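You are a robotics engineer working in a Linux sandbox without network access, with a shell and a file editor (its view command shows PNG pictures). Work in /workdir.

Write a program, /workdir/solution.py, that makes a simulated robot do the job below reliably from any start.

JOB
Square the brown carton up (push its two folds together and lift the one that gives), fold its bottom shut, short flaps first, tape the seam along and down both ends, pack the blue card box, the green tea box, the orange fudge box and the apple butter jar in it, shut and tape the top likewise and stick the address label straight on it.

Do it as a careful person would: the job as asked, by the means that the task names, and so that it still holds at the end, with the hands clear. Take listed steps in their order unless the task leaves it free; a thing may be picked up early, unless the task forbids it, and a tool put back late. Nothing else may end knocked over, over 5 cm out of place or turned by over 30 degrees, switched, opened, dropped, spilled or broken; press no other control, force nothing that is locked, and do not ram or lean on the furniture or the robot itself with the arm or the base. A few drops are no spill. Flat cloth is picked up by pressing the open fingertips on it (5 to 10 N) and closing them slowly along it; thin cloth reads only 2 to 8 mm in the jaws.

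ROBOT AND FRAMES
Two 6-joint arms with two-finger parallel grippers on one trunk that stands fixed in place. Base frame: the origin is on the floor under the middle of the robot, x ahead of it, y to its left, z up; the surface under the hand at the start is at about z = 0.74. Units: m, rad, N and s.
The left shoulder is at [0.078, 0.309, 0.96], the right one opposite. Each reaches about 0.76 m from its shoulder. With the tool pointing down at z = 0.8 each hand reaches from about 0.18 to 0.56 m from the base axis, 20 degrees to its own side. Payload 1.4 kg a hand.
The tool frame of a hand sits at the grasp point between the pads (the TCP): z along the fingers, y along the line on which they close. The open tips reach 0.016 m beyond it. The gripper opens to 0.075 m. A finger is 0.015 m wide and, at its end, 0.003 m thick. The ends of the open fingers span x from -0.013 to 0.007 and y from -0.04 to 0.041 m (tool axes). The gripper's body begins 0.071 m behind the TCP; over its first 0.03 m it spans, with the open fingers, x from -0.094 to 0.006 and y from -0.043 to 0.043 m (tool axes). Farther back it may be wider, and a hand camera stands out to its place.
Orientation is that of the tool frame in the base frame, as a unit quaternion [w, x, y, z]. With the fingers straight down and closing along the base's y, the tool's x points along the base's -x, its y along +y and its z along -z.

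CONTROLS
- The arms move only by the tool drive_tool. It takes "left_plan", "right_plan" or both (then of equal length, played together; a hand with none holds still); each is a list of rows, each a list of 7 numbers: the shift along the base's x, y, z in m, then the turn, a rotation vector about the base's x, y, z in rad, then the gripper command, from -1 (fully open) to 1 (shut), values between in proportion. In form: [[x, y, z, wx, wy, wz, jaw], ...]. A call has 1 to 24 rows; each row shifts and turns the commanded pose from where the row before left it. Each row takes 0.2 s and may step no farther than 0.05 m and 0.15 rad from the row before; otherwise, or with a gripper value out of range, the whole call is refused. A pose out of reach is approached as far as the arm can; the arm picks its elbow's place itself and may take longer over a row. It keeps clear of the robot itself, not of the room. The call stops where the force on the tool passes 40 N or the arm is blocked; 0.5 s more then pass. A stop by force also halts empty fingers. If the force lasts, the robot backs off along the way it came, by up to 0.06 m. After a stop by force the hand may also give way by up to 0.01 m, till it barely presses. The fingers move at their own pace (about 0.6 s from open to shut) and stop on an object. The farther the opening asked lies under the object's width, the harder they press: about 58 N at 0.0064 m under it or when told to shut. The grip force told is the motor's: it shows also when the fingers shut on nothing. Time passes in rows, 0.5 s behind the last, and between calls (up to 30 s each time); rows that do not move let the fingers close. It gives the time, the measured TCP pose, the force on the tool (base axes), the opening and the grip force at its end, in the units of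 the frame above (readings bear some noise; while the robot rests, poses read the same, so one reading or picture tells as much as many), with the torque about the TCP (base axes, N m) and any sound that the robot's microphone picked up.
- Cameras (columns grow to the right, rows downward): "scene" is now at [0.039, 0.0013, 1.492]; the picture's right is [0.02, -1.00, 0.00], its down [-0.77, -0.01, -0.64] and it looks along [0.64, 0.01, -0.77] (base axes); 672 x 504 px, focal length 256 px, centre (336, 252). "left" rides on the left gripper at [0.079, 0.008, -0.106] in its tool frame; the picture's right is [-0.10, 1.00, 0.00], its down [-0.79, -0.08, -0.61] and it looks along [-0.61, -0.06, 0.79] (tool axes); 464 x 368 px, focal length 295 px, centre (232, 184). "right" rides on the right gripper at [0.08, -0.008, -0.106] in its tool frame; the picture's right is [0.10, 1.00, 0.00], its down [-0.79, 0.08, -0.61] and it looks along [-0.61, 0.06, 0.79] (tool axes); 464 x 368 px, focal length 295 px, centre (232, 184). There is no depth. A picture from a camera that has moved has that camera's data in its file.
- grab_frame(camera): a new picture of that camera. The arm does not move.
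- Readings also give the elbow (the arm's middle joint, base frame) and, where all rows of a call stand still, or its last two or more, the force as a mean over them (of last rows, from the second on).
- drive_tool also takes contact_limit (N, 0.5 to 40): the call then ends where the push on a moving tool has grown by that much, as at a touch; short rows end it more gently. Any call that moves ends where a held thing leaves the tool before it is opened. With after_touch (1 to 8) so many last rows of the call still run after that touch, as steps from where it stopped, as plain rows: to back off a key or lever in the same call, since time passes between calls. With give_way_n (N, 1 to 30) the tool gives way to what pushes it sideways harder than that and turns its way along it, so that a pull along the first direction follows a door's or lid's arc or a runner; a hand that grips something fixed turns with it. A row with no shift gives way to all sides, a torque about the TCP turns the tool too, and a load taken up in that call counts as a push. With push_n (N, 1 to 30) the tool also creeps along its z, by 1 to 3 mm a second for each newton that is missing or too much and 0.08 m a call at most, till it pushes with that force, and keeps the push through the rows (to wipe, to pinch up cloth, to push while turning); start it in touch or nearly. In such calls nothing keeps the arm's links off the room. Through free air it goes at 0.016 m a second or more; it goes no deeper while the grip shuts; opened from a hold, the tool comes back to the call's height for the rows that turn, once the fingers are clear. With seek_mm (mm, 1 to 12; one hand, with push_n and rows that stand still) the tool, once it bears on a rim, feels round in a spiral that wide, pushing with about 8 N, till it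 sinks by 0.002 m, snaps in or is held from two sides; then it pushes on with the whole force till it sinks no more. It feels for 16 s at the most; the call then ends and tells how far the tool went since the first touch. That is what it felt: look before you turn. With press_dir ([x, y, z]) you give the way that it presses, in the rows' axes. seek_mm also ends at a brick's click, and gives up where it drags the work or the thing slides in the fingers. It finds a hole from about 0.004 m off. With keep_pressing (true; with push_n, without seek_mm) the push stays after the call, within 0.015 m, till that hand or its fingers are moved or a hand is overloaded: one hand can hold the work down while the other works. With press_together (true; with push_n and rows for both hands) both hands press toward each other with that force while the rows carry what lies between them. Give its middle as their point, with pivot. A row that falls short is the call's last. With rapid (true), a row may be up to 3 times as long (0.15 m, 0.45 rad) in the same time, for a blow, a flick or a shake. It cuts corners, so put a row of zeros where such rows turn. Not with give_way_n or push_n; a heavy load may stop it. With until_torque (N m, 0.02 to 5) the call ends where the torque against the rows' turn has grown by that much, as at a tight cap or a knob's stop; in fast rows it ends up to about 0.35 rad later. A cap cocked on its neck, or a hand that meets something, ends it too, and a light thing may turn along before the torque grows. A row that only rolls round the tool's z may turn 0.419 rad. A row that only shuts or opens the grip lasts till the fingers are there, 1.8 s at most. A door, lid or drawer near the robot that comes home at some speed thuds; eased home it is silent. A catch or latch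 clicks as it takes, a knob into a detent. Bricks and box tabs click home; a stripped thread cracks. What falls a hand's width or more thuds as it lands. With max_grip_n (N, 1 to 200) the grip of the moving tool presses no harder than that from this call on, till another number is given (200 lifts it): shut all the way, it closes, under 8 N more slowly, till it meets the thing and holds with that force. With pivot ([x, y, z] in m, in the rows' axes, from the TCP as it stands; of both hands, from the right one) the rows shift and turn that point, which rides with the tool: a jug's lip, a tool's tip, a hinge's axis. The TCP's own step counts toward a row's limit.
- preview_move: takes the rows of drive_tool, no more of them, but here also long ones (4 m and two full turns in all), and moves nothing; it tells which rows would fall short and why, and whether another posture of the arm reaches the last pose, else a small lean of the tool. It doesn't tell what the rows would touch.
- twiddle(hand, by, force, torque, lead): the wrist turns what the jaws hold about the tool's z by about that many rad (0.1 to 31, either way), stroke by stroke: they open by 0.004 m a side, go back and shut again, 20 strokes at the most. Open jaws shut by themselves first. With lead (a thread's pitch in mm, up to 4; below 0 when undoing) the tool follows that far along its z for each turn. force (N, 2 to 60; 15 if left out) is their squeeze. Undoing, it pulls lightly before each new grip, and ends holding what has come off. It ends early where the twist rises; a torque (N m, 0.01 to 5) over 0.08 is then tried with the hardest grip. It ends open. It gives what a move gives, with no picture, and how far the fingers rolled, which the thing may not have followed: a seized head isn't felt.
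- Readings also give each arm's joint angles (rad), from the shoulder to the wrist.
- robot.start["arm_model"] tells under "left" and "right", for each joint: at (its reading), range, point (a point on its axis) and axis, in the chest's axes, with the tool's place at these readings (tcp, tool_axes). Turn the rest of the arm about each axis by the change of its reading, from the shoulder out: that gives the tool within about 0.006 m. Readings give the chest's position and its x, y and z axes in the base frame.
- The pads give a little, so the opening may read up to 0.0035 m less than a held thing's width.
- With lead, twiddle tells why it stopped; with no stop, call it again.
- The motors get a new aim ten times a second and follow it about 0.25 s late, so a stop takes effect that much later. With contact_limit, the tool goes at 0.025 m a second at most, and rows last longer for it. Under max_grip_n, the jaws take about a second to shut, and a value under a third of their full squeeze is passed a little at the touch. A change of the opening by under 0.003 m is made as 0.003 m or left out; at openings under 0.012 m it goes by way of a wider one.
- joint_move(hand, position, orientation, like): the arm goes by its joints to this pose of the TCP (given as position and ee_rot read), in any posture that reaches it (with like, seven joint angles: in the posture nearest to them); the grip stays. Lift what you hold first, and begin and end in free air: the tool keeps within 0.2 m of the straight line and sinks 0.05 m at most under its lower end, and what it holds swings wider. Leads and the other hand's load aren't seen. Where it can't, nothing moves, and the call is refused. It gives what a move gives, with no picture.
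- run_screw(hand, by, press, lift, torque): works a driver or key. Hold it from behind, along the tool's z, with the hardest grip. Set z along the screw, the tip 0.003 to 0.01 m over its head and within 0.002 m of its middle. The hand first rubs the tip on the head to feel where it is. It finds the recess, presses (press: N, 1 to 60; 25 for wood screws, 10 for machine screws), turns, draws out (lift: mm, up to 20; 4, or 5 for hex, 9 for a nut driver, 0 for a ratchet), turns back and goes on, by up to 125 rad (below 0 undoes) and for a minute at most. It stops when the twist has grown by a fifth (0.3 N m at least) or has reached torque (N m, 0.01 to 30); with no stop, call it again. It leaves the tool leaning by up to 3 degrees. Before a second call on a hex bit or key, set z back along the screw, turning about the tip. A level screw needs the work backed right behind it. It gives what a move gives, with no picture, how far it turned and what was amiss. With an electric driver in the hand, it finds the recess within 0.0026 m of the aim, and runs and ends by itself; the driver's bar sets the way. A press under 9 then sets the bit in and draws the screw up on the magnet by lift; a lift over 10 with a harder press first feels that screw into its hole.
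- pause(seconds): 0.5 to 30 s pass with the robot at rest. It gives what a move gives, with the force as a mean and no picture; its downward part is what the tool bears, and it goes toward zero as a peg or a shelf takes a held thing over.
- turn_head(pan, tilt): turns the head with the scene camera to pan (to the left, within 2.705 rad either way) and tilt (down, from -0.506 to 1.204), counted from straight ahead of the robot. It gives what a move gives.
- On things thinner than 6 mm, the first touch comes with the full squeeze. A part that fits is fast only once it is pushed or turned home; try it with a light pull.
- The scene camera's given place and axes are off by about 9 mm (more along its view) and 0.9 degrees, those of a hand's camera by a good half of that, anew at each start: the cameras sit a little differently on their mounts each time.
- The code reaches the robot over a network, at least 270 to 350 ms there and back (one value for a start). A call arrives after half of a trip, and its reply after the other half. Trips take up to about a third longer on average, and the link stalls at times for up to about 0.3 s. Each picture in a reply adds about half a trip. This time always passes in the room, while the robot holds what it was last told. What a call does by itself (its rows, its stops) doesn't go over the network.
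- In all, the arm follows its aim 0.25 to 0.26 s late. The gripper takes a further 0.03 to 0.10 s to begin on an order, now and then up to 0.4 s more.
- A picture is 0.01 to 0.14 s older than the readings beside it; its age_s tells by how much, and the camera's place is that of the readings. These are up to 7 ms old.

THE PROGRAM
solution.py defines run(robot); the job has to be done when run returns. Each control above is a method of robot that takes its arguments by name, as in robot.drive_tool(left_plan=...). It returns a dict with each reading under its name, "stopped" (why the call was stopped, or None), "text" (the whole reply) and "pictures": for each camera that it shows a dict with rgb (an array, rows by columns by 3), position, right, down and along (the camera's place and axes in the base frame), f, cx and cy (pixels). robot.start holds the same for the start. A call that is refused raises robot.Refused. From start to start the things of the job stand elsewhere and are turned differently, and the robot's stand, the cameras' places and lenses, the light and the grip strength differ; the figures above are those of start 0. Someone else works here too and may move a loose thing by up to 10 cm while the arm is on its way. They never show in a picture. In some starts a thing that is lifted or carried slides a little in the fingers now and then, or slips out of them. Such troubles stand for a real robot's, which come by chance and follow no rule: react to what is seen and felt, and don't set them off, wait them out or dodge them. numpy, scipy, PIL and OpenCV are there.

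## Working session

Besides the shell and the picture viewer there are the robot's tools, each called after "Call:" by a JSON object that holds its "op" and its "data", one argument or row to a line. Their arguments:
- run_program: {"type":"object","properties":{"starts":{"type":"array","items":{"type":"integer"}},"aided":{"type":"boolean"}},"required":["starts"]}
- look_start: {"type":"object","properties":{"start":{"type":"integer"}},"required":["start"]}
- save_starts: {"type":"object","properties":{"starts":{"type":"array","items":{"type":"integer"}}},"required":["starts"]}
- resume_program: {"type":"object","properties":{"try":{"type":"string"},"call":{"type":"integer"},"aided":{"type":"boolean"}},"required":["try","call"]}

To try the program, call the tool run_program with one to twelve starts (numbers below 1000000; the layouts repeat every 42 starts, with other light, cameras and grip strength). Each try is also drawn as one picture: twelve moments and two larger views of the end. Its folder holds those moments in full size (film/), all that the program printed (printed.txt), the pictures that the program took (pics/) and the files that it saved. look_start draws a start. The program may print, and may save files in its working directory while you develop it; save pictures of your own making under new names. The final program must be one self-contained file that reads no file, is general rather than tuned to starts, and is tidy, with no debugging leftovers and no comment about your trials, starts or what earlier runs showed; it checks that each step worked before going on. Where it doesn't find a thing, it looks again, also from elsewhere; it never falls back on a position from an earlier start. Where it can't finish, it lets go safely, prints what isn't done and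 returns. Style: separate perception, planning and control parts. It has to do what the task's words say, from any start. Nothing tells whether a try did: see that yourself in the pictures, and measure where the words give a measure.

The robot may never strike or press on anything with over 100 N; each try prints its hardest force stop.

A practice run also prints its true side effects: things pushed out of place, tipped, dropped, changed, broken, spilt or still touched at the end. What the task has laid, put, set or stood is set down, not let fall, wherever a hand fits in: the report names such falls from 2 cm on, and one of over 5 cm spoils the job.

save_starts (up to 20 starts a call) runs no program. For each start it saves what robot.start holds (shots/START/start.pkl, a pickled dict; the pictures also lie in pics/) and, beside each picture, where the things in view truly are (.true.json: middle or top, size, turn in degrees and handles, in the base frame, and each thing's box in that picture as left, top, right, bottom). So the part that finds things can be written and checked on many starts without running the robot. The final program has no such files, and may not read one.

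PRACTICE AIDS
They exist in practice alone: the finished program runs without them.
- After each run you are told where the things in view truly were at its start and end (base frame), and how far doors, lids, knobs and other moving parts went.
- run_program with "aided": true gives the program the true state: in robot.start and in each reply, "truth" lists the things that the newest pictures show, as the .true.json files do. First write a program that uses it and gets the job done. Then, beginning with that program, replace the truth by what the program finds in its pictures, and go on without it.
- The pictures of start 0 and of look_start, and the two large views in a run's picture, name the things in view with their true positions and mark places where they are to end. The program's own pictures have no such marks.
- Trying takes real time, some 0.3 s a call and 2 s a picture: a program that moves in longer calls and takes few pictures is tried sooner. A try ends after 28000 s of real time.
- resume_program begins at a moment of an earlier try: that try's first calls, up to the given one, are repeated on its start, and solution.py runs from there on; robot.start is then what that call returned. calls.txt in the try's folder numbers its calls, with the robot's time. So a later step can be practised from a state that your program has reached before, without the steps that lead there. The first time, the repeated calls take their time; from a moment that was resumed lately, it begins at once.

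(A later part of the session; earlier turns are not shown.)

```bash
cd /workdir && cat > t_fold3.py <<'E'
import dv,pickle,sys,collections
from core import *
D=collections.defaultdict(list)
for run in sys.argv[1:]:
 for st,L in dv.logs(run):
    L=[e for e in L if 'state' in e]; F=None; last={}; seen=collections.Counter()
    for n,name,r,note in pickle.load(open(f'runs/{run}_start{st}/calls.pkl','rb')):
        if not note.startswith('fold'): continue
        if name=='grab_frame':
            e=[e for e in L if e['n']==n][0]; S=loads(e['state']); F=S['scene'].carton.rim; C=S['scene'].carton
            for a,x in zip(ARMS,S['errors']): a.errors=x
            continue
        if F is None or name!='drive_tool' or C.near>20: continue
        P={a:Frame(*a.chain(dv.joints(r,a))[:2]) for a in ARMS}; g={a:r[a.name+'_finger_gap'] for a in ARMS}
        zr=F.axes.T@P[RIGHT].axes[:,2]; zl=F.axes.T@P[LEFT].axes[:,2]
        fr,fl=(-F.axes.T@r[a.name+'_force'] for a in (RIGHT,LEFT))
        if g[RIGHT]>.07 and zr[0]>.45 and abs(zr[1])<.4:
            pr=F.local(P[RIGHT].place(V(0,-.0375,.016))); pl=F.local(P[LEFT].place(V(0,.028,.016)))
            if length(pr-V(-.060,0,.030))>.075: continue
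            kind,u,w,f,fy=('far',.0817-pl[0],pl[2],V(-fl[0],fl[2]),fl[1]) if zl[2]<-.46 else ('near',pr[0]+.0817,pr[2],fr[[0,2]],fr[1])
        elif .05<g[LEFT]<.06 and C.left<20 and zl[1]<-.7:
            p=F.local(P[LEFT].place(V(0.003,-.028,.016))); kind,u,w,f,fy='left',.1117-p[1],p[2]+.004,V(-fl[1],fl[2]),fl[0]
        elif g[RIGHT]<.002 and C.right<60:
            p=F.local(P[RIGHT].place(TIP)); kind,u,w,f,fy='right',.1117+p[1],p[2]+.004,fr[[1,2]],fr[0]
        else: continue
        a=np.arctan2(u,w); lv=np.hypot(u,w)
        if not .035<lv<.075: continue
        N=f[0]*np.cos(a)-f[1]*np.sin(a); T=f[0]*np.sin(a)+f[1]*np.cos(a); a=np.degrees(a)
        if a>last.get((kind,note),-99)+2: D[kind].append((a,lv,N,T,fy)); last[kind,note]=a
for kind,R in D.items():
    R=np.array(R); print(kind)
    for lo in range(-10,160 if kind=='right' else 100,10):
        r=R[(R[:,0]>=lo)&(R[:,0]<lo+10)]
        if len(r)>2:
            a=r[:,0].mean(); model=(0.12+0.1*np.radians(a))*(1 if kind in('left','right') else 1.7)*ramp(a-24*(kind=='right'),-3,12)
            print('  %3d n%2d lever %d M %.2f±%.2f (model %.2f) T %.1f Y %.1f'%(a,len(r),r[:,1].mean()*1e3,np.median(r[:,1]*r[:,2]),(r[:,1]*r[:,2]).std(),model,r[:,3].mean(),r[:,4].mean()))
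E
OMP_NUM_THREADS=1 python t_fold3.py 095
```

```text
left
   -4 n18 lever 61 M 0.24±0.13 (model 0.00) T 0.5 Y 1.2
    5 n17 lever 60 M 0.26±0.14 (model 0.08) T -0.1 Y 0.6
   15 n20 lever 56 M 0.31±0.12 (model 0.15) T 0.3 Y 0.8
   24 n18 lever 52 M 0.29±0.07 (model 0.16) T 1.0 Y 0.3
   34 n14 lever 51 M 0.34±0.10 (model 0.18) T 0.7 Y -0.2
   44 n18 lever 52 M 0.35±0.08 (model 0.20) T 0.8 Y 0.2
   54 n16 lever 52 M 0.35±0.08 (model 0.22) T 0.4 Y -0.3
   64 n17 lever 53 M 0.39±0.06 (model 0.23) T 0.0 Y 0.2
   72 n 7 lever 53 M 0.42±0.09 (model 0.25) T 0.6 Y 0.0
   84 n13 lever 48 M 0.29±0.12 (model 0.27) T 1.3 Y 0.5
   93 n 6 lever 41 M 0.27±0.02 (model 0.28) T 0.9 Y 0.6
near
   -2 n19 lever 63 M 0.10±0.13 (model 0.00) T 0.9 Y 0.0
    5 n32 lever 64 M 0.25±0.15 (model 0.12) T 0.8 Y -0.2
   16 n18 lever 60 M 0.37±0.10 (model 0.25) T 1.4 Y 0.2
   25 n19 lever 57 M 0.40±0.10 (model 0.28) T 1.0 Y 0.4
   37 n18 lever 56 M 0.43±0.08 (model 0.31) T 2.2 Y -0.3
   47 n17 lever 58 M 0.44±0.07 (model 0.34) T 1.3 Y -1.5
   57 n13 lever 58 M 0.45±0.08 (model 0.37) T 0.4 Y -1.9
   65 n16 lever 55 M 0.44±0.08 (model 0.40) T 0.1 Y -2.8
   73 n11 lever 52 M 0.43±0.12 (model 0.42) T -0.3 Y -3.0
   84 n15 lever 48 M 0.38±0.08 (model 0.46) T -0.8 Y -3.4
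   96 n23 lever 46 M 0.46±0.09 (model 0.49) T 0.1 Y -4.0
far
   -4 n18 lever 56 M 0.13±0.08 (model 0.00) T 0.1 Y 1.1
    4 n31 lever 56 M 0.27±0.11 (model 0.11) T 0.6 Y 1.9
   14 n22 lever 56 M 0.42±0.12 (model 0.25) T 1.0 Y 1.6
   23 n14 lever 56 M 0.47±0.10 (model 0.27) T 1.7 Y 3.2
   34 n14 lever 57 M 0.47±0.06 (model 0.31) T 1.3 Y 2.5
   47 n12 lever 58 M 0.44±0.08 (model 0.34) T 1.7 Y 2.6
   56 n 6 lever 62 M 0.44±0.07 (model 0.37) T 1.6 Y 2.8
   64 n 8 lever 62 M 0.36±0.08 (model 0.39) T 1.0 Y 1.7
   74 n 9 lever 64 M 0.29±0.08 (model 0.43) T -0.5 Y -1.0
   86 n17 lever 62 M 0.30±0.16 (model 0.46) T -0.8 Y -0.7
   93 n11 lever 60 M 1.00±0.12 (model 0.48) T 0.8 Y -0.9
```

```bash
cd /workdir && grep -H MOVED runs/09[35]*/log.txt | cut -c1-120; cat > t_tmp.py <<'E'
import dv,pickle,sys
from core import *
for run in ('093','095'):
  for st,L in dv.logs(run):
    calls=pickle.load(open(f'runs/{run}_start{st}/calls.pkl','rb')); last={}
    tips={n:[V(*r[a+'_position']) for a in('left','right')] for n,name,r,note in calls if 'left_position' in r}
    for e in L:
        for k,t in e['T'].items():
            if k.startswith('brown carton ') or 'centre' not in t: continue
            c=V(*t['centre'])
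            if k in last and length(c-last[k][1])>.012:
                n0=last[k][0]; d=min([length(p-q) for n in range(n0,e['n']+1) if n in tips for p in tips[n] for q in(c,last[k][1])]+[9])
                if d>(.2 if 'carton' in k else .09): print(run,st,k,n0,e['n'],e['note'],((c-last[k][1])*1e3).round(),'nearest hand %.2f'%d)
            last[k]=e['n'],c
E
OMP_NUM_THREADS=1 python t_tmp.py
```

```text
runs/093_start42/log.txt: c 56 orange MOVED 4,0,-0 
runs/093_start42/log.txt: c 65 orange MOVED 4,-0,-1 
runs/093_start42/log.txt: c 74 orange MOVED 4,0,-0 
runs/093_start54/log.txt: c 53 apple  MOVED 13,60,-16 
runs/095_start42/log.txt: c 528 orange MOVED 3,1,0 
runs/095_start42/log.txt: c 724 carton MOVED 22,5,-14 
runs/095_start47/log.txt: c 364 tape g MOVED 78,27,-12 
runs/095_start47/log.txt: c 389 tape g MOVED 100,-17,-33 
runs/095_start51/log.txt: c 767 carton MOVED 11,3,-6 
runs/095_start52/log.txt: c 783 carton MOVED 19,2,-9 
runs/095_start52/log.txt: c 1013 tape g MOVED 106,15,-4 
runs/095_start54/log.txt: c 353 carton MOVED 20,5,-8 
runs/095_start54/log.txt: c 413 tape g MOVED -3,6,7 
runs/095_start54/log.txt: c 518 tape g MOVED -4,6,7 
runs/095_start56/log.txt: c 744 carton MOVED 18,4,-10 
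093 43 blue card box 573 585 fold the top shut [19. 14.  0.] nearest hand 0.15
093 43 green tea box 573 585 fold the top shut [18. 14.  0.] nearest hand 0.14
093 43 orange fudge box 573 585 fold the top shut [19. 14.  0.] nearest hand 0.11
093 43 apple butter jar 573 585 fold the top shut [19. 14.  0.] nearest hand 0.12
093 46 blue card box 243 261 fold the bottom shut [  0. 230.   0.] nearest hand 0.24
093 46 apple butter jar 243 261 fold the bottom shut [ 93. 160.   0.] nearest hand 0.18
093 46 brown carton 266 271 fold the bottom shut [-199. -275. -808.] nearest hand 0.20
093 53 blue card box 549 559 fold the top shut [23. 18.  0.] nearest hand 0.15
093 53 green tea box 549 559 fold the top shut [24. 17.  0.] nearest hand 0.14
093 53 orange fudge box 549 559 fold the top shut [24. 16.  0.] nearest hand 0.11
093 53 apple butter jar 549 559 fold the top shut [23. 18.  0.] nearest hand 0.12
093 54 apple butter jar 50 53 make room [ 5. 57.  0.] nearest hand 0.10
093 54 brown carton 113 130 make room [ 9. -8.  0.] nearest hand 0.30
095 42 blue card box 621 630 fold the top shut [15.  8.  0.] nearest hand 0.15
095 42 green tea box 621 630 fold the top shut [16.  5.  0.] nearest hand 0.14
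095 42 orange fudge box 621 630 fold the top shut [17.  4.  0.] nearest hand 0.11
095 42 apple butter jar 621 630 fold the top shut [15.  7.  0.] nearest hand 0.13
095 42 blue card box 679 719 fold the top shut [  8. -10.   0.] nearest hand 0.13
095 42 apple butter jar 679 719 fold the top shut [  8. -10.   0.] nearest hand 0.10
095 42 blue card box 798 849 tape the top [-14. 267.  31.] nearest hand 0.09
095 42 green tea box 798 849 tape the top [-13. 332.  27.] nearest hand 0.12
095 42 orange fudge box 798 849 tape the top [ 19. 370. -19.] nearest hand 0.10
095 44 blue card box 591 600 fold the top shut [14. 11.  0.] nearest hand 0.15
095 44 green tea box 591 600 fold the top shut [16.  7.  0.] nearest hand 0.14
095 44 orange fudge box 591 600 fold the top shut [15.  6.  0.] nearest hand 0.11
095 44 apple butter jar 591 600 fold the top shut [13. 10.  0.] nearest hand 0.13
095 51 blue card box 661 671 fold the top shut [11.  8.  0.] nearest hand 0.15
095 51 green tea box 661 671 fold the top shut [13.  6.  0.] nearest hand 0.14
095 51 orange fudge box 661 671 fold the top shut [13.  6.  0.] nearest hand 0.11
095 51 apple butter jar 661 671 fold the top shut [11.  8.  0.] nearest hand 0.12
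095 52 blue card box 673 682 fold the top shut [12. 18.  0.] nearest hand 0.15
095 52 green tea box 673 682 fold the top shut [14. 13.  0.] nearest hand 0.14
095 52 orange fudge box 673 682 fold the top shut [14. 12.  0.] nearest hand 0.11
095 52 apple butter jar 673 682 fold the top shut [12. 17.  0.] nearest hand 0.12
095 52 blue card box 732 777 fold the top shut [ 13. -10.   0.] nearest hand 0.12
095 52 apple butter jar 732 777 fold the top shut [12. -9.  0.] nearest hand 0.10
095 52 blue card box 954 1005 tape the top [  9. -24.   0.] nearest hand 0.10
095 52 green tea box 954 1005 tape the top [ 11. -26.   0.] nearest hand 0.12
095 52 orange fudge box 954 1005 tape the top [ 11. -26.   0.] nearest hand 0.10
095 53 blue card box 765 775 fold the top shut [15. 12.  0.] nearest hand 0.15
095 53 green tea box 765 775 fold the top shut [18.  9.  0.] nearest hand 0.14
095 53 orange fudge box 765 775 fold the top shut [17.  9.  0.] nearest hand 0.11
095 53 apple butter jar 765 775 fold the top shut [15. 13.  0.] nearest hand 0.12
095 54 green tea box 448 515 tape the bottom [ 6. 31.  0.] nearest hand 0.10
095 56 blue card box 584 598 fold the top shut [14. 12.  0.] nearest hand 0.15
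095 56 green tea box 584 598 fold the top shut [16.  6.  0.] nearest hand 0.14
095 56 orange fudge box 584 598 fold the top shut [17.  6.  0.] nearest hand 0.11
095 56 apple butter jar 584 598 fold the top shut [13. 12.  0.] nearest hand 0.13
```

```bash
cd /workdir && OMP_NUM_THREADS=1 timeout 500 python t_map.py tape1:20,28,34,41,48 tumble:20,28,34,41,48
```

```text
tape1 yaws (20, 28, 34, 41, 48) y [-0.04 -0.07 -0.1  -0.13 -0.16 -0.19 -0.22 -0.25]
0.33  r# r# r# r# r# r# 13 11 | r# r# r# r# r# r# r# r# | r# r# r# r# r# r# r# 10 | r# r# r# r# r# r# 11 12 | r# r# r# r# r# r# r# r. |
0.36  l# l# l# l# l# l# l#  6 | r# r# r# r# 14 11 10  9 | r# r# r# r# r# r# 12  8 | r# r# r# r# r# r#  8  5 | r# r# r# r# r#  8  9 11 |
0.39  l# l# l# l# l# l# l# l# | l# l# l# 10  7  7  4  4 | 13 13 11 10  8  7  6  5 | r# r# 13 10  9  8  6  3 | r# 14 12 12  9  6  3  4 |
0.42  l# l# l# l# l# l# l# l# | l# l# l# l#  6  4  4  4 | l#  9  7  5  5  3  3  4 | 10  8  8  6  5  4  3  3 |  9  9  7  6  6  3  3  3 |
0.45  l# l# l# l# l# l# l# l# | l# l# l# l# l# l#  8 l# | l# l#  6  4  4  4  4  4 |  5  5  3  3  3  3  3  3 |  5  4  3  3  3  3  3  3 |
0.48  l# l# l# l# l# l# l# l# | l# l# l# l# l# l# l# l# | l# l# l# l#  5  4  6 l# |  5  4  4  3  3  3  4  4 |  3  3  3  3  3  3  4  6 |
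0.51  l# l# l# l# l# l# l# l. | l# l# l# l# l# l# l# l# | l# l# l# l# l# l# l# l# | l#  5  4  4  4  4  5 l# |  3  3  3  4  4  6 r. r. |
0.04 s each
tumble yaws (20, 28, 34, 41, 48) y [-0.04 -0.07 -0.1  -0.13 -0.16 -0.19 -0.22 -0.25]
0.33   5  4  4  5  5  6  9 r# |  5  4  5  5  5  6 11 r# |  5  5  5  5  5  8 14 r. |  5  5  5  5  6 11 r. r. |  5  7  8  9 12 r. r. r. |
0.36   5  4  4  5  5  7 r# r# |  4  4  5  5  5 11 r# r# |  5  5  5  5  6 r# r# r. |  5  5  5  5  8 r# r. r. |  5  5  6  7 14 r. r. r. |
0.39   5  4  4  5  5  9 r# r# |  4  5  5  5  5 r# r# r# |  5  5  5  5  7 r# r# r. |  5  5  5  5 11 r# r. r. |  5  5  5  8 r# r. r. r. |
0.42   5  4  4  5  5 11 r# r# |  5  5  5  5  6 r# r# r# |  5  5  5  5  9 r# r# r. |  5  5  5  6 r# r# r. r. |  5  5  5  9 r. r. r. r. |
0.45   4  4  5  5  5 r# r# r# |  5  5  5  5  8 r# r# r# |  5  5  5  5 11 r# r# r. |  5  5  5  7 r# r# r. r. |  5  5  6 11 r. r. r. r. |
0.48   4  5  5  5  6 r# r# r# |  5  5  5  5  9 r# r# r# |  5  5  5  5 r# r# r# r. |  5  5  5  8 r# r# r. r. |  5  5  6 13 r. r. r. r. |
0.51   5  5  5  5  6  8 r# r# |  5  5  5  5  7 r# r# r# |  5  5  5  5  9 r# r# r. |  5  5  5  7 r# r. r. r. |  6  6  6 r. r. r. r. r. |
0.02 s each
```

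```bash
cd /workdir && for s in 47 46 57 54; do echo "== $s"; sed -n '/# fold the bottom/,$p' runs/095_start$s/log.txt | cut -c1-150 | head -42; done
```

```text
== 47
# fold the bottom shut 230 566s
 C 439 -117 35 up s87 [0 0 0 0]  ~ -7,4,-0 
 C 436 -111 36 up s88 [-0 38 1 0]  ~ -3,-2,1 
 C 442 -114 38 up s88 [-2 102 -1 110]  ~ -6,3,-0 
 c 289 carton  5,-4,-0 
# tape the bottom 329 726s
 C 447 -120 41 up s90 [90 92 90 90]  ~ -7,3,-0 
Trying to tape the bottom: the right hand has no reach for the move.
 C 434 -115 38 up s90 [53 90 53 90]  ~ -7,3,-0 
 c 348 carton  7,-3,0 
 C 434 -115 38 up s90 [90 92 90 90]  ~ -7,3,-0 
 c 364 tape g MOVED 78,27,-12 
Trying to tape the bottom: moved.
Trying to tape the bottom: not seen.
 c 389 tape g MOVED 100,-17,-33 
Trying to tape the bottom: moved.
Not done: tape the bottom; lay it on its side; stand it upright; pack the blue card box; pack the green tea box; pack the orange fudge box; pack the a
== 46
# fold the bottom shut 204 448s
 C 454 -130 34 up s87 [0 0 0 0]  ~ -1,1,0 
 C 452 -133 35 up s89 [-0 38 1 0]  ~ -0,-1,1 
 C 454 -137 35 up s88 [-0 91 1 110]  ~ -1,0,1 
Trying to fold the bottom shut: the right hand met something.
 C 477 -114 52 up s90 [0 90 0 66]  ~ -0,-2,1 
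 C 477 -116 52 up s88 [4 91 1 111]  ~ -1,0,0 
# tape the bottom 366 700s
 C 497 -103 66 up s92 [90 91 90 90]  ~ -1,1,-1 
Trying to tape the bottom: the right hand has no reach for the move.
 C 492 -99 69 up s90 [53 90 53 90]  ~ -4,1,-0 
 C 489 -98 69 up s92 [90 90 90 90]  ~ none 
Trying to tape the bottom: not seen.
 C 488 -99 69 up s90 [53 90 53 90]  ~ -3,1,1 
 C 486 -98 69 up s92 [90 90 90 90]  ~ none 
Trying to tape the bottom: not seen.
 C 484 -98 70 up s90 [53 90 53 90]  ~ -2,1,0 
 C 483 -97 70 up s90 [90 90 90 90]  ~ none 
Trying to tape the bottom: not seen.
Not done: tape the bottom; lay it on its side; stand it upright; pack the blue card box; pack the green tea box; pack the orange fudge box; pack the a
== 57
# fold the bottom shut 217 489s
 C 446 -129 34 up s88 [0 0 0 0]  ~ -3,2,1 
 C 450 -134 36 up s88 [-0 38 1 0]  ~ -1,-1,1 
 C 448 -137 35 up s88 [-1 100 -0 111]  ~ -2,3,0 
# tape the bottom 320 652s
 C 474 -126 54 up s92 [90 94 90 90]  ~ 1,6,-1 
 c 325 tape g  -10,-6,1 
 grasp 9.0 -2.0
 c 339 carton  -1,-6,1 
 C 478 -126 54 up s90 [90 90 90 90]  ~ -4,3,0 
# lay it on its side 401 805s
 C 478 -126 54 up s90 [90 90 90 90]  ~ -4,3,0 
Trying to lay it on its side: the right hand has no reach for the move.
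 C 478 -126 54 up s90 [90 90 90 90]  ~ -4,4,0 
Trying to lay it on its side: the right hand has no reach for the move.
 C 478 -126 54 up s90 [90 90 90 90]  ~ -4,3,0 
Trying to lay it on its side: the right hand has no reach for the move.
 C 478 -126 54 up s90 [90 90 90 90]  ~ -4,3,0 
Trying to lay it on its side: the right hand has no reach for the move.
Not done: lay it on its side; stand it upright; pack the blue card box; pack the green tea box; pack the orange fudge box; pack the apple butter jar; 
== 54
# fold the bottom shut 244 551s
 C 440 -111 34 up s86 [0 0 0 0]  ~ -8,2,1 
 c 248 carton  7,0,-1 
 C 439 -110 36 up s88 [-0 38 1 0]  ~ -5,-2,1 
 C 443 -107 39 up s88 [-0 95 -1 110]  ~ -6,1,1 
Trying to fold the bottom shut: the left hand met something.
 C 457 -112 40 up s90 [53 90 0 90]  ~ -21,-2,9 
 c 353 carton MOVED 20,5,-8 
Trying to fold the bottom shut: moved.
 C 457 -112 40 up s90 [53 90 0 90]  ~ -21,-2,9 
 c 367 carton  19,5,-9 
# tape the bottom 408 846s
 C 459 -119 41 up s92 [83 95 32 94]  ~ -3,1,-2 
 c 413 tape g MOVED -3,6,7 
Trying to tape the bottom: moved.
 C 459 -119 44 up s90 [53 90 53 90]  ~ -6,1,-1 
 C 474 -105 39 up s91 [62 94 32 87]  ~ -6,-2,1 
 grasp 5.0 -1.0
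 c 448 carton  6,2,-1 
Trying to tape the bottom: the tape has not stuck all the way.
 ~ tape  4,-6,-7
 c 518 tape g MOVED -4,6,7 
Trying to tape the bottom: moved.
 ~ tape  4,7,-1
 C 372 -32 40 up s90 [90 90 90 90]  ~ none 
Trying to tape the bottom: not seen.
Not done: tape the bottom; lay it on its side; stand it upright; pack the blue card box; pack the green tea box; pack the orange fudge box; pack the a
```

```bash
cd /workdir && cat > t_tmp.py <<'E'
import dv,pickle,sys
from core import *
for st,L in dv.logs('095',47): pass
ims=[]
for e in L:
    if e['n']<325 or 'state' not in e or e['camera']!='scene': continue
    v,S=dv.view_of(e); t=true_thing(e['T'],S.gun); print(e['n'],brief(S.gun),'true',t and brief(t))
    if e['n'] in (330,331,364) or len(ims)<1: ims.append(dv.overlay(v,e['pic']['rgb'],[(S.gun,(0,255,0)),(t,(0,0,255))],2)[200:760,640:1344])
dv.mont(ims[:2],2)
E
OMP_NUM_THREADS=1 python t_tmp.py; cat src/40_perception.py | sed -n 1,300p
```

```text
332 625 -518 31 true None
333 625 -518 31 true None
335 625 -518 31 true None
337 625 -518 31 true None
343 539 -529 54 true None
344 539 -529 54 true None
345 626 -520 31 true None
348 626 -520 31 true None
356 626 -520 31 true None
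357 626 -520 31 true None
359 626 -520 31 true None
361 626 -520 31 true None
364 549 -556 42 true 627 -530 30
372 549 -556 42 true None
373 549 -556 42 true None
375 549 -556 42 true None
377 549 -556 42 true None
381 549 -556 42 true None
382 549 -556 42 true None
384 549 -556 42 true None
386 549 -556 42 true None
389 527 -512 63 true 627 -530 30
# ======================================================================================
# Perception
# ======================================================================================

def ramp(values, zero, one):
    return np.clip((values - zero) / (one - zero), 0, 1)


def filled(likeness):
    """The likeness with the print on its patches taken as part of them."""
    patches = cv2.morphologyEx(np.uint8(likeness > 0.5), cv2.MORPH_CLOSE, np.ones((3, 3)))
    cv2.drawContours(patches, cv2.findContours(patches, cv2.RETR_EXTERNAL, cv2.CHAIN_APPROX_SIMPLE)[0], -1, 1, -1)
    return np.maximum(likeness, cv2.erode(patches, np.ones((3, 3))))


@dataclass
class Camera(Frame):
    focal: float
    centre: np.ndarray

    @staticmethod
    def of(picture):
        return Camera(V(*picture['position']), np.c_[picture['right'], picture['down'], picture['along']],
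                      picture['f'], V(picture['cx'], picture['cy']) - 0.5)

    def adjusted(self, errors):
        """The camera shifted and turned in its own axes."""
        return replace(self, origin=self.place(errors[:3]), axes=self.axes @ turn_of(errors[3:6]))

    def project(self, points):
        local = self.local(points)
        return self.centre + self.focal * local[..., :2] / np.maximum(local[..., 2:], 0.02)

    def ground(self, pixels, z=TABLE_Z):
        u, v = np.moveaxis((pixels - self.centre) / self.focal, -1, 0)
        rays = self.along(u, v, 1)
        return self.origin + rays * ((z - self.origin[2]) / np.minimum(rays[..., 2:], -1e-3))


class View(Camera):
    """One picture, with its camera and with its colours told relative to the table's."""

    def __init__(self, camera, rgb):
        super().__init__(camera.origin, camera.axes, camera.focal, camera.centre)
        rgb = np.asarray(rgb, np.float32)
        self.shape = rgb.shape[:2]
        self.hidden = np.zeros(self.shape, bool)
        sample = rgb[self.mask([BASE.box((0.3, -0.6, TABLE_Z), (0.6, 0.35, TABLE_Z)).corners()])]
        sample = sample if len(sample) > 500 else rgb.reshape(-1, 3)
        pale = sample[sample.max(1) < 1.4 * sample.min(1) + 2]
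        pale = pale if len(pale) > 100 else sample
        self.tone = rgb / np.median(pale[pale.mean(1) >= np.percentile(pale.mean(1), 50)], 0)
        self.light = self.tone.mean(2)
        self.tint = -np.diff(np.log(self.tone + 0.03))

    def pixels(self, points):
        """Rows and columns in which the points are seen."""
        u, v = np.moveaxis(np.clip(self.project(points) + 0.5, 0, V(*self.shape[::-1]) - 1).astype(int), -1, 0)
        return v, u

    def draw(self, canvas, hulls, value=1, corner=0, zoom=1):
        for hull in hulls:
            pixels = np.clip((self.project(hull) - corner + 0.5) * zoom - 0.5, -9000, 9000)
            cv2.fillConvexPoly(canvas, cv2.convexHull(np.int32(np.round(pixels * 16))), value, shift=4)

    def mask(self, hulls, grow=0, dots=np.empty((0, 3))):
        canvas = np.zeros(self.shape, np.uint8)
        self.draw(canvas, hulls)
        canvas[self.pixels(dots)] = 1
        return (cv2.dilate if grow >= 0 else cv2.erode)(canvas, np.ones((2 * abs(grow) + 1,) * 2)) > 0

    def hide(self, centres, radii):
        """Mark what the given balls cover as not seen."""
        canvas = np.zeros(self.shape, np.uint8)
        rim = np.c_[disc(1, 0)[:, :2], np.zeros(16)] @ self.axes.T
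        self.draw(canvas, [centre + rim * (1.1 * radius + 0.007) for centre, radius in zip(centres, radii)
                           if (centre - self.origin) @ self.axes[:, 2] > radius + 0.03])
        self.hidden |= cv2.morphologyEx(canvas, cv2.MORPH_CLOSE, np.ones((7, 7))) > 0

    def brown(self):
        return ramp(self.tint.sum(-1), 0.1, 0.32)

    def dark(self):
        """Black, or a dark bluish grey, but not a shadow."""
        bluish = ramp(self.light, 0.7, 0.5) * ramp(self.tint.sum(-1), -0.02, -0.1)
        return np.maximum(ramp(self.light, 0.38, 0.26), bluish) * ramp(length(self.tint), 0.45, 0.3)

    def pale(self):
        return ramp(length(self.tint), 0.2, 0.1) * ramp(self.light, 0.4, 0.6)

    def red(self):
        return ramp(self.tint[..., 0] - np.abs(self.tint[..., 1]), 0.15, 0.45)

    def tinted(self, tint, spread, least):
        """How much each pixel has the hue of a tint, and at least the given share of its strength."""
        tint = V(*tint)
        share = self.tint @ tint / np.dot(tint, tint)
        askew = length(self.tint - share[..., None] * tint) / length(tint)
        return (ramp(share, least - 0.12, least + 0.12)
                * ramp(askew / np.maximum(share, 0.3), spread + 0.1, spread - 0.1))

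    def plain(self):
        """Where the picture is bright and of one colour for some way round."""
        smooth, window = cv2.GaussianBlur(np.float32(self.tone), (0, 0), 1.2), np.ones((19, 19))
        spread = (cv2.dilate(smooth, window) - cv2.erode(smooth, window)).max(-1)
        return (spread < 0.3 * self.light) & (self.light > 0.4) & ~self.hidden

    def blobs(self, likeness, z, smallest):
        """Places on a level of the patches that are alike, the largest first."""
        found = cv2.morphologyEx(np.uint8((likeness > 0.5) & ~self.hidden), cv2.MORPH_CLOSE, np.ones((3, 3)))
        _, _, stats, centres = cv2.connectedComponentsWithStats(found)
        places = self.ground(centres[1:], z)
        areas = stats[1:, cv2.CC_STAT_AREA] * (length(places - self.origin) / self.focal) ** 2
        return [places[i] for i in np.argsort(-areas) if areas[i] > smallest]


class Fit:
    """Fits the outline of a thing to evidence that is 1 on it, -1 off it and 0 where unknown."""

    def __init__(self, view, evidence, things, margin=0.05):
        self.view = view
        points = np.vstack([hull for thing in things for hull in thing.hulls()])
        pixels = view.project(points)
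        pad = margin * view.focal / length(points.mean(0) - view.origin)
        size = V(*view.shape[::-1])
        self.corner = np.clip(pixels.min(0) - pad, 0, size - 2).astype(int)
        (u0, v0), (u1, v1) = self.corner, np.clip(pixels.max(0) + pad, self.corner + 2, size).astype(int)
        self.zoom = int(np.clip(500 / max(u1 - u0, v1 - v0), 1, 5))
        crop = cv2.GaussianBlur(np.float32(np.where(view.hidden, 0, evidence)[v0:v1, u0:u1]), (0, 0), 0.9)
        self.evidence = cv2.resize(crop, None, fx=self.zoom, fy=self.zoom, interpolation=cv2.INTER_LINEAR)

    def outline(self, thing):
        canvas = np.zeros(self.evidence.shape, np.uint8)
        self.view.draw(canvas, thing.hulls(), 1, self.corner, self.zoom)
        self.view.draw(canvas, thing.holes(), 0, self.corner, self.zoom)
        return canvas

    def score(self, thing):
        """Evidence within the outline, in pixels."""
        canvas = self.outline(thing)
        return cv2.mean(self.evidence, canvas)[0] * cv2.countNonZero(canvas) / self.zoom ** 2

    def quality(self, thing):
        """Mean evidence within the outline, and the share of a band round it that speaks against it."""
        canvas = self.outline(thing)
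        inner, outer = (cv2.dilate(canvas, np.ones((2 * n * self.zoom + 1,) * 2)) for n in (1, 4))
        return cv2.mean(self.evidence, canvas)[0], cv2.mean(np.maximum(self.evidence, 0), outer - inner)[0]

    def refine(self, guesses, steps, keep=3, stiffness=0.0, rounds=5):
        """Climb from the best guesses by steps in the named fields, which halve each round."""
        names, sizes = list(steps), V(*steps.values())
        random = np.random.default_rng(0)
        results = []
        for guess in sorted(guesses, key=self.score, reverse=True)[:keep]:
            start = V(*[getattr(guess, name) for name in names])

            def varied(offset):
                return replace(guess, **dict(zip(names, start + offset * sizes)))

            def merit(offset):
                return self.score(varied(offset)) - np.sum(stiffness * offset ** 2)
            best = np.zeros(len(names))
            top = merit(best)
            for scale in 0.5 ** np.arange(rounds):
                for _ in range(12):
                    before = top
                    mixed = random.normal(size=(len(names), len(names))) / np.sqrt(len(names))
                    for move in np.vstack([np.eye(len(names)), mixed]) * scale:
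                        for trial in (best + move, best - move):
                            if (value := merit(trial)) > top:
                                best, top = trial, value
                                break
                    if top < before + 0.05:
                        break
            results.append((top, varied(best)))
        return max(results, key=lambda result: result[0])[1]


PLACE = dict(x=0.008, y=0.008, yaw=6)


def find_table(view):
    guesses = [Table(x, y, 0) for x in np.arange(0.1, 0.4, 0.05) for y in np.arange(-0.5, 0.2, 0.05)]
    fit = Fit(view, 2 * filled(view.pale()) - 1, guesses)
    table = fit.refine(guesses, dict(x=0.02, y=0.02, yaw=2), keep=1, rounds=4)
    return table if fit.quality(table)[0] > 0.2 else None


def find_leaflet(view, table):
    evidence = np.where(view.mask(table.hulls(), 1), 0, 2 * filled(view.pale() * (view.light > 0.65)) - 1)
    guesses = [Leaflet(x, y, 0) for x in np.arange(0.45, 0.85, 0.03) for y in np.arange(-0.6, 0.3, 0.04)]
    leaflet = Fit(view, evidence, guesses).refine(guesses, PLACE)
    fit = Fit(view, evidence, [leaflet])
    leaflet = fit.refine([leaflet], PLACE)
    return leaflet if fit.quality(leaflet)[0] > 0.1 else None


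def brown_print(view, leaflet):
    """Points of the leaflet that look like card."""
    a, b, d = leaflet.hulls()[0][[0, 1, 2]]
    up, across = np.meshgrid(np.linspace(0, 1, 100), np.linspace(0, 1, 140))
    points = a + np.outer(up, b - a) + np.outer(across, d - a)
    return points[view.brown()[view.pixels(points)] > 0.3]


def likeness(view, thing):
    """How much each pixel looks like a good, the feeder or the gun."""
    if isinstance(thing, Good):
        return filled(view.tinted(thing.tint, *thing.tolerance))
    return view.dark() if isinstance(thing, Feeder) else filled(view.red())


def guesses_at(thing, place):
    """Ways in which a thing can lie so that a patch of its colour is at the place."""
    if isinstance(thing, Good):
        yaws, offsets = [0] if thing.round else range(0, 180, 15), [NIL]
    elif isinstance(thing, Feeder):
        yaws, offsets = range(-75, 76, 15), [V(x, y, 0) for x in (-0.015, 0, 0.015) for y in (-0.015, 0, 0.015)]
    else:
        yaws, offsets = range(-90, 91, 15), [Gun.ROLL, Gun(0, 0, 0).handle().origin * (1, 1, 0)]
    return [replace(thing, x=x, y=y, yaw=yaw) for yaw in yaws for offset in offsets
            for x, y, _ in [place - Rz(yaw) @ offset]]


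def find_thing(view, thing, allowed):
    """The best fit of a good, the feeder or the gun at the patches that have its colour."""
    alike = likeness(view, thing)
    height = 0.8 * thing.points()[:, 2].max() + 0.2 * TABLE_Z
    found = []
    for place in [p for p in view.blobs(alike, height, 4e-4) if allowed(p)][:4]:
        guesses = guesses_at(thing, place)
        fit = Fit(view, 2 * alike - 1, guesses)
        best = fit.refine(guesses, PLACE)
        inside, around = fit.quality(best)
        if allowed(best.points().mean(0)):
            found.append((inside - 2 * around, best))
    quality, best = max(found, key=lambda pair: pair[0], default=(0, None))
    return best if quality > 0.2 else None


def carton_evidence(view, scene):
    """Brown speaks for the carton only in front of what is pale, since floors and goods can be brown too."""
    evidence = 2 * view.brown() - 1
    others = [box.corners() for thing in scene.things(scene.leaflet, scene.carton) for box in thing.boxes()]
    sure = (view.mask(scene.table.hulls() + scene.leaflet.hulls(), -1)
            & ~view.mask(others, 1, scene.brown_print))
    return np.where(sure, evidence, np.minimum(evidence, 0))


def fit_carton(view, evidence, shape, free):
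    """The carton in one shape, near its place or else anywhere, and the merit of that fit."""
    anywhere = [replace(shape, x=x, y=y, yaw=yaw) for x in np.arange(0.25, 0.62, 0.04)
                for y in np.arange(-0.4, 0.12, 0.04) for yaw in range(-40, 61, 20)]
    for guesses in ([shape], anywhere):
        carton = Fit(view, evidence, guesses, 0.12).refine(guesses, dict(x=0.02, y=0.02, yaw=10), rounds=3)
        fit = Fit(view, evidence, [carton])
        carton = fit.refine([carton], {**PLACE, **free})
        inside, around = fit.quality(carton)
        if inside > 0.3 and around < 0.08:
            return carton, fit.score(carton)
    return None, 0


def find_carton(view, scene, shapes, free):
    """The best fit in any of the shapes. An open box lies or stands in one outline; lying, it is dark in front."""
    def merit(fit):
        carton, score = fit
        if carton and carton.tail_shut and not carton.standing:
            opening, whole = view.mask([carton.mouth()]), view.mask(carton.hulls())
            score *= 1.32 - 0.4 * view.light[opening].mean() / view.light[whole].mean()
        return score
    evidence = carton_evidence(view, scene)
    return max((fit_carton(view, evidence, shape, free) for shape in shapes), key=merit)[0]


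def has_moved(view, scene, thing, most=0.014):
    """Whether what can be seen of a thing speaks against its being where it was."""
    evidence = carton_evidence(view, scene) if isinstance(thing, Carton) else 2 * likeness(view, thing) - 1
    glare = view.tone.max(2) > 1.15
    fit = Fit(view, np.where(glare, np.maximum(evidence, 0), evidence), [thing])
    area = cv2.countNonZero(fit.outline(thing)) / fit.zoom ** 2
    refit = fit.refine([thing], PLACE, stiffness=0.004 * area, rounds=3)
    return fit.quality(thing)[0] < -0.15 or length(refit.points() - thing.points()).max() > most


def find_held_gun(view, before, gun):
    """How the gun sits in the hand, from what has changed since a view without it."""
    change = ramp(length(view.tint - before.tint) + 0.6 * np.abs(view.light - before.light), 0.15, 0.4)
    fit = Fit(view, np.where(before.hidden, 0, 2 * change - 1), [gun])
    gun = fit.refine([gun], dict(slid=0.005, tipped=3), stiffness=3)
    return gun if fit.quality(gun)[0] > 0.2 else None


def is_taped(view, carton):
    """Whether the seam and the left wall below it are more orange than the card beside them."""
    along = np.r_[np.linspace(-0.1, 0.1, 12), [Carton.LONG / 2] * 2][:, None]
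    heights = np.r_[[Carton.CARD / 2] * 12, -0.013, -0.03][:, None]
    seam, card = (view.tint.sum(-1)[view.pixels(carton.rim.at(V(-across, across), along, heights))]
                  for across in (0.011, 0.052))
    return (seam.mean(1) > np.median(card) + 0.25).all()
```

View /workdir/v/a.png

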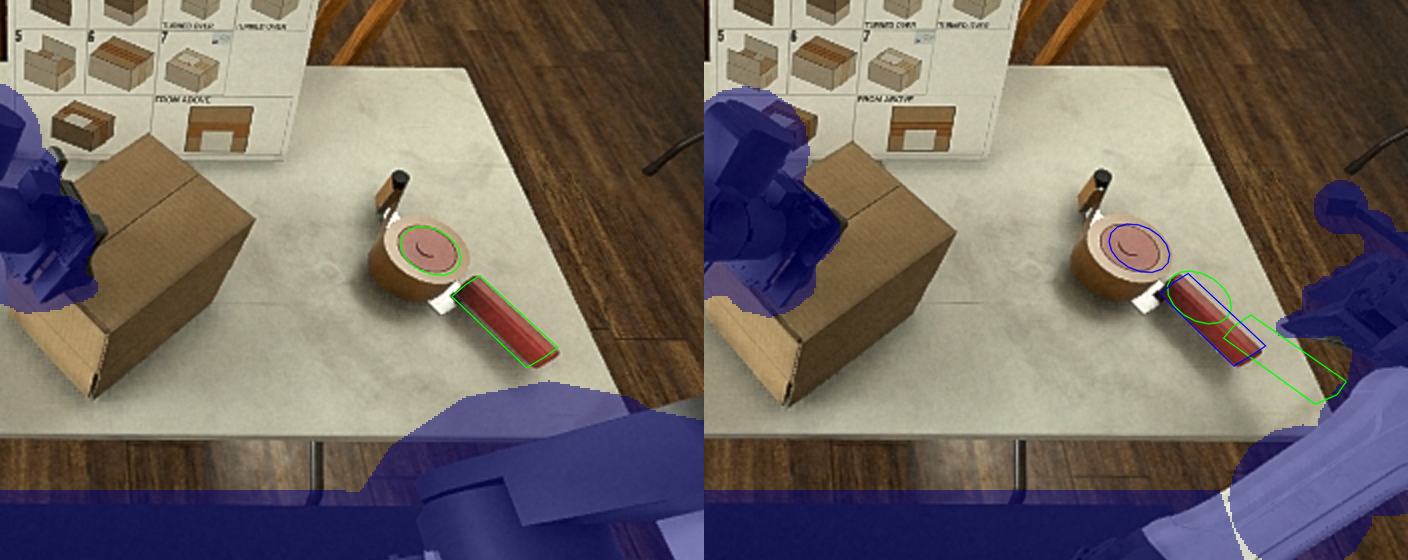

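```bash
cd /workdir && cat > t_tmp.py <<'E'
from core import *
room=Room([],Table(.15,-.2,0).boxes())
ys=np.arange(-.44,-.70,-.025)
print('ys',(ys*100).round())
for x in np.arange(.45,.70,.025):
    row=[]
    for yaw in (10,20,30,40,50):
        for y in ys:
            try: row.append('%2.0f'%plan_gun_lift(Gun(x,y,yaw),room).cost)
            except Setback as e: row.append(' #' if 'room' in str(e) else ' .')
        row.append('|')
    print('%.3f'%x,''.join(row))
try: plan_gun_lift(Gun(.625,-.518,31),room)
except Setback as e: print(e)
import why; why.on()
for g in (Gun(.625,-.518,31),Gun(.625,-.535,30),Gun(.58,-.58,20),Gun(.55,-.66,20)):
    try: plan_gun_lift(g,room)
    except Setback as e: print(e)
E
OMP_NUM_THREADS=1 python t_tmp.py; sed -n 300,403p src/40_perception.py
```

```text
ys [-44. -46. -49. -52. -54. -57. -59. -62. -64. -67. -69.]
0.450  . # 7 1 0 0 0 0 0 0 0| 5 0 0 0 0 0 0 0 0 0 0| 0 0 0 0 0 0 0 0 0 0 .| 0 0 0 0 0 0 0 0 . . .| 0 0 0 0 0 0 . . . . .|
0.475  . . 5 2 1 0 0 0 0 0 0| 2 0 0 0 0 0 0 0 0 0 0| 0 0 0 0 0 0 0 0 0 1 .| 0 0 0 0 0 0 0 1 . . .| 0 0 0 0 0 1 . . . . .|
0.500  . . . . 2 1 1 0 0 0 0| 2 1 0 0 0 0 0 0 0 0 0| 0 0 0 0 0 0 0 0 0 3 .| 0 0 0 0 0 0 0 3 . . .| 0 0 0 0 0 . . . . . .|
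0.525  . . . . . 3 2 1 1 0 0| 3 2 1 0 0 0 0 0 0 0 0| 0 0 0 0 0 0 0 0 0 . .| 0 0 0 0 0 0 1 . . . .| 0 0 0 0 2 . . . . . .|
0.550  . . . . . . 3 2 2 1 1| . 3 2 1 0 0 0 0 0 0 2| 0 0 0 0 0 0 0 0 2 . .| 0 0 0 0 0 0 . . . . .| 0 0 0 0 . . . . . . .|
0.575  . . . . . . . . 3 2 1| . . 3 2 1 0 0 0 0 0 .| 0 0 0 0 0 0 0 1 . . .| 0 0 0 0 0 2 . . . . .| 0 0 0 . . . . . . . .|
0.600  . . . . . . . . . 3 2| . . . 3 2 1 1 0 0 2 .| 1 0 0 0 0 0 0 . . . .| 0 0 0 0 1 . . . . . .| 0 0 3 . . . . . . . .|
0.625  . . . . . . . . . . 3| . . . . 3 2 1 1 1 . .| 2 1 0 0 0 0 2 . . . .| 0 0 0 0 . . . . . . .| 0 2 . . . . . . . . .|
0.650  . . . . . . . . . . .| . . . . . 3 2 1 . . .| 3 1 1 0 0 1 . . . . .| 0 0 0 . . . . . . . .| 3 . . . . . . . . . .|
0.675  . . . . . . . . . . .| . . . . . . 3 . . . .| . 2 1 1 1 . . . . . .| 0 1 . . . . . . . . .| . . . . . . . . . . .|
    return (seam.mean(1) > np.median(card) + 0.25).all()


def is_packed(view, good, carton):
    """Whether a good is seen in the carton. Card in deep shade looks as warm as some of them."""
    alike = view.tinted(good.tint, *good.tolerance) * ((view.light > 0.24) | (view.tint[..., 0] < 0))
    alike = cv2.blur(alike, (9, 9))
    return any((np.abs(carton.frame.local(place)[:2]) < V(Carton.WIDE, Carton.LONG) / 2).all()
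               for place in view.blobs(alike, TABLE_Z + 0.04, 5e-4))


def is_loaded(view, feeder):
    """Whether the label lies on the feeder."""
    top = feeder.frame.box((-0.05, -0.03, Feeder.HEIGHT), (0.025, 0.03, Feeder.HEIGHT)).corners()
    seen = view.mask([top]) & ~view.hidden
    return seen.sum() > 30 and view.dark()[seen].mean() < 0.5


def find_label(view, carton):
    """The label on the carton's top, if it is there."""
    evidence = 2 * filled((1 - view.brown()) * view.mask([carton.panels()[:4, 2]], -2)) - 1
    guesses = [Label(*carton.frame.at(across, along, 0)[:2], carton.yaw + askew) for askew in (-20, 0, 20)
               for across in (-0.035, 0, 0.035) for along in (-0.04, 0, 0.04)]
    fit = Fit(view, evidence, guesses)
    label = fit.refine(guesses, PLACE)
    return label if fit.quality(label)[0] > 0.4 else None


def find_fingertip(view, empty, pose, reach):
    """Pixel of the shut fingers' tip, within reach of where it should be, against a view without them."""
    zoom, radius = 5, 9
    expected = view.project(pose.place(TIP))
    corner, size = np.round(expected).astype(int) - radius - reach, 2 * (radius + reach) + 1
    if corner.min() < 0 or (corner + size > view.shape[::-1]).any():
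        return None
    window = np.s_[corner[1]:corner[1] + size, corner[0]:corner[0] + size]
    now, before = view.tone[window], empty.tone[window]
    hulls = [pose.place(hull) for hull in SHUT_FINGERS]
    beside = ~view.mask(hulls, 2)[window]
    change = np.float32(length(now - before * np.median(now[beside] / (before[beside] + 1e-3), 0)))
    cover = ramp(change / np.maximum(cv2.dilate(change, np.ones((7, 7))), 0.2), 0.15, 0.7)
    cover = cv2.resize(np.float32(cover), None, fx=zoom, fy=zoom, interpolation=cv2.INTER_LINEAR)
    shape = np.zeros(cover.shape, np.uint8)
    view.draw(shape, hulls, 1, corner, zoom)
    margin = reach * zoom
    shape = cv2.GaussianBlur(np.float32(shape), (0, 0), 0.6 * zoom)[margin:-margin, margin:-margin]
    middle = len(shape) // 2
    weight = cv2.circle(np.zeros_like(shape), (middle, middle), middle, 1, -1)
    misfit, _, shift, _ = cv2.minMaxLoc(cv2.matchTemplate(cover, shape, cv2.TM_SQDIFF, mask=weight))
    shift = (V(*shift) - margin) / zoom
    good = misfit < 0.25 * (shape * weight).sum() and np.abs(shift).max() < reach
    return expected + shift if good else None


class Calibration:
    """Errors of the scene camera's mount and of the arms, from fingertips seen in pictures.

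    The unknowns are of unit spread. With the tool straight down in front of its shoulder, an arm's
    TCP is nearly where it is read, whatever the errors of its joints.
    """

    MOUNT = np.r_[0.006, 0.006, 0.009, np.radians([0.6] * 3)]
    ZEROS = np.radians([0.4, 0.15, 0.15, 2.4, 1.2, 2.7])
    PLACE, NOISE = 0.0015, 0.55

    def __init__(self):
        self.unknowns, self.covariance = np.zeros(24), np.eye(24)
        self.sightings = []
        self.levers = {}
        for arm in ARMS:
            arm.errors = np.zeros(9)
            self.levers[arm] = arm.jacobian(arm.solve(V(0.33, 0.3 * arm.side, 0.95), DOWN)[0], NIL)

    def camera(self, camera, unknowns=None):
        return camera.adjusted(self.MOUNT * (self.unknowns if unknowns is None else unknowns)[:6])

    def errors(self, arm, unknowns):
        own = unknowns[6:15] if arm is LEFT else unknowns[15:]
        zeros = self.ZEROS * own[:6]
        return np.r_[zeros, self.PLACE * own[6:] - zeros @ self.levers[arm]]

    def pixel(self, unknowns, camera, arm, joints):
        tcp, turn = arm.chain(joints, self.errors(arm, unknowns))[:2]
        return self.camera(camera, unknowns).project(tcp + turn @ TIP)

    def doubt(self, *sighting):
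        """Covariance of the pixel at which a fingertip should be seen."""
        centre = self.pixel(self.unknowns, *sighting)
        slopes = np.stack([self.pixel(self.unknowns + step, *sighting) - centre
                           for step in 0.01 * np.eye(24)], -1) / 0.01
        return slopes @ self.covariance @ np.swapaxes(slopes, -1, -2) + self.NOISE ** 2 * np.eye(2)

    def add(self, pixel, *sighting):
        self.sightings.append((pixel, sighting))

        def residuals(unknowns):
            misses = np.ravel([self.pixel(unknowns, *seen) - at for at, seen in self.sightings])
            return np.r_[unknowns, 2.5 * np.arcsinh(misses / self.NOISE / 2.5)]
        solution = least_squares(residuals, self.unknowns)
        self.unknowns, self.covariance = solution.x, np.linalg.inv(solution.jac.T @ solution.jac)
        for arm in ARMS:
            arm.errors = self.errors(arm, self.unknowns)

Traceback (most recent call last):
  File "/workdir/t_tmp.py", line 17, in <module>
    try: plan_gun_lift(g,room)
         ~~~~~~~~~~~~~^^^^^^^^
  File "/workdir/core.py", line 1514, in plan_gun_lift
    return choose([0], (room.touching(*gun.boxes()[1:]), grasping(RIGHT, gun.frame, grasp, GUN_GAP, 0.09, 0)),
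  File "/workdir/why.py", line 23, in explain
    print(arm.name,'variant',LAST[:,i,0],'of',len(ok),'own %.1f margin %.2f (ph %d)'%(np.ravel(costs)[i],m[i],M[:,i].argmin()),'phase',k,'key',j,float(best[0]),best[1:3],ball)
                             ^^^^
NameError: name 'LAST' is not defined
```

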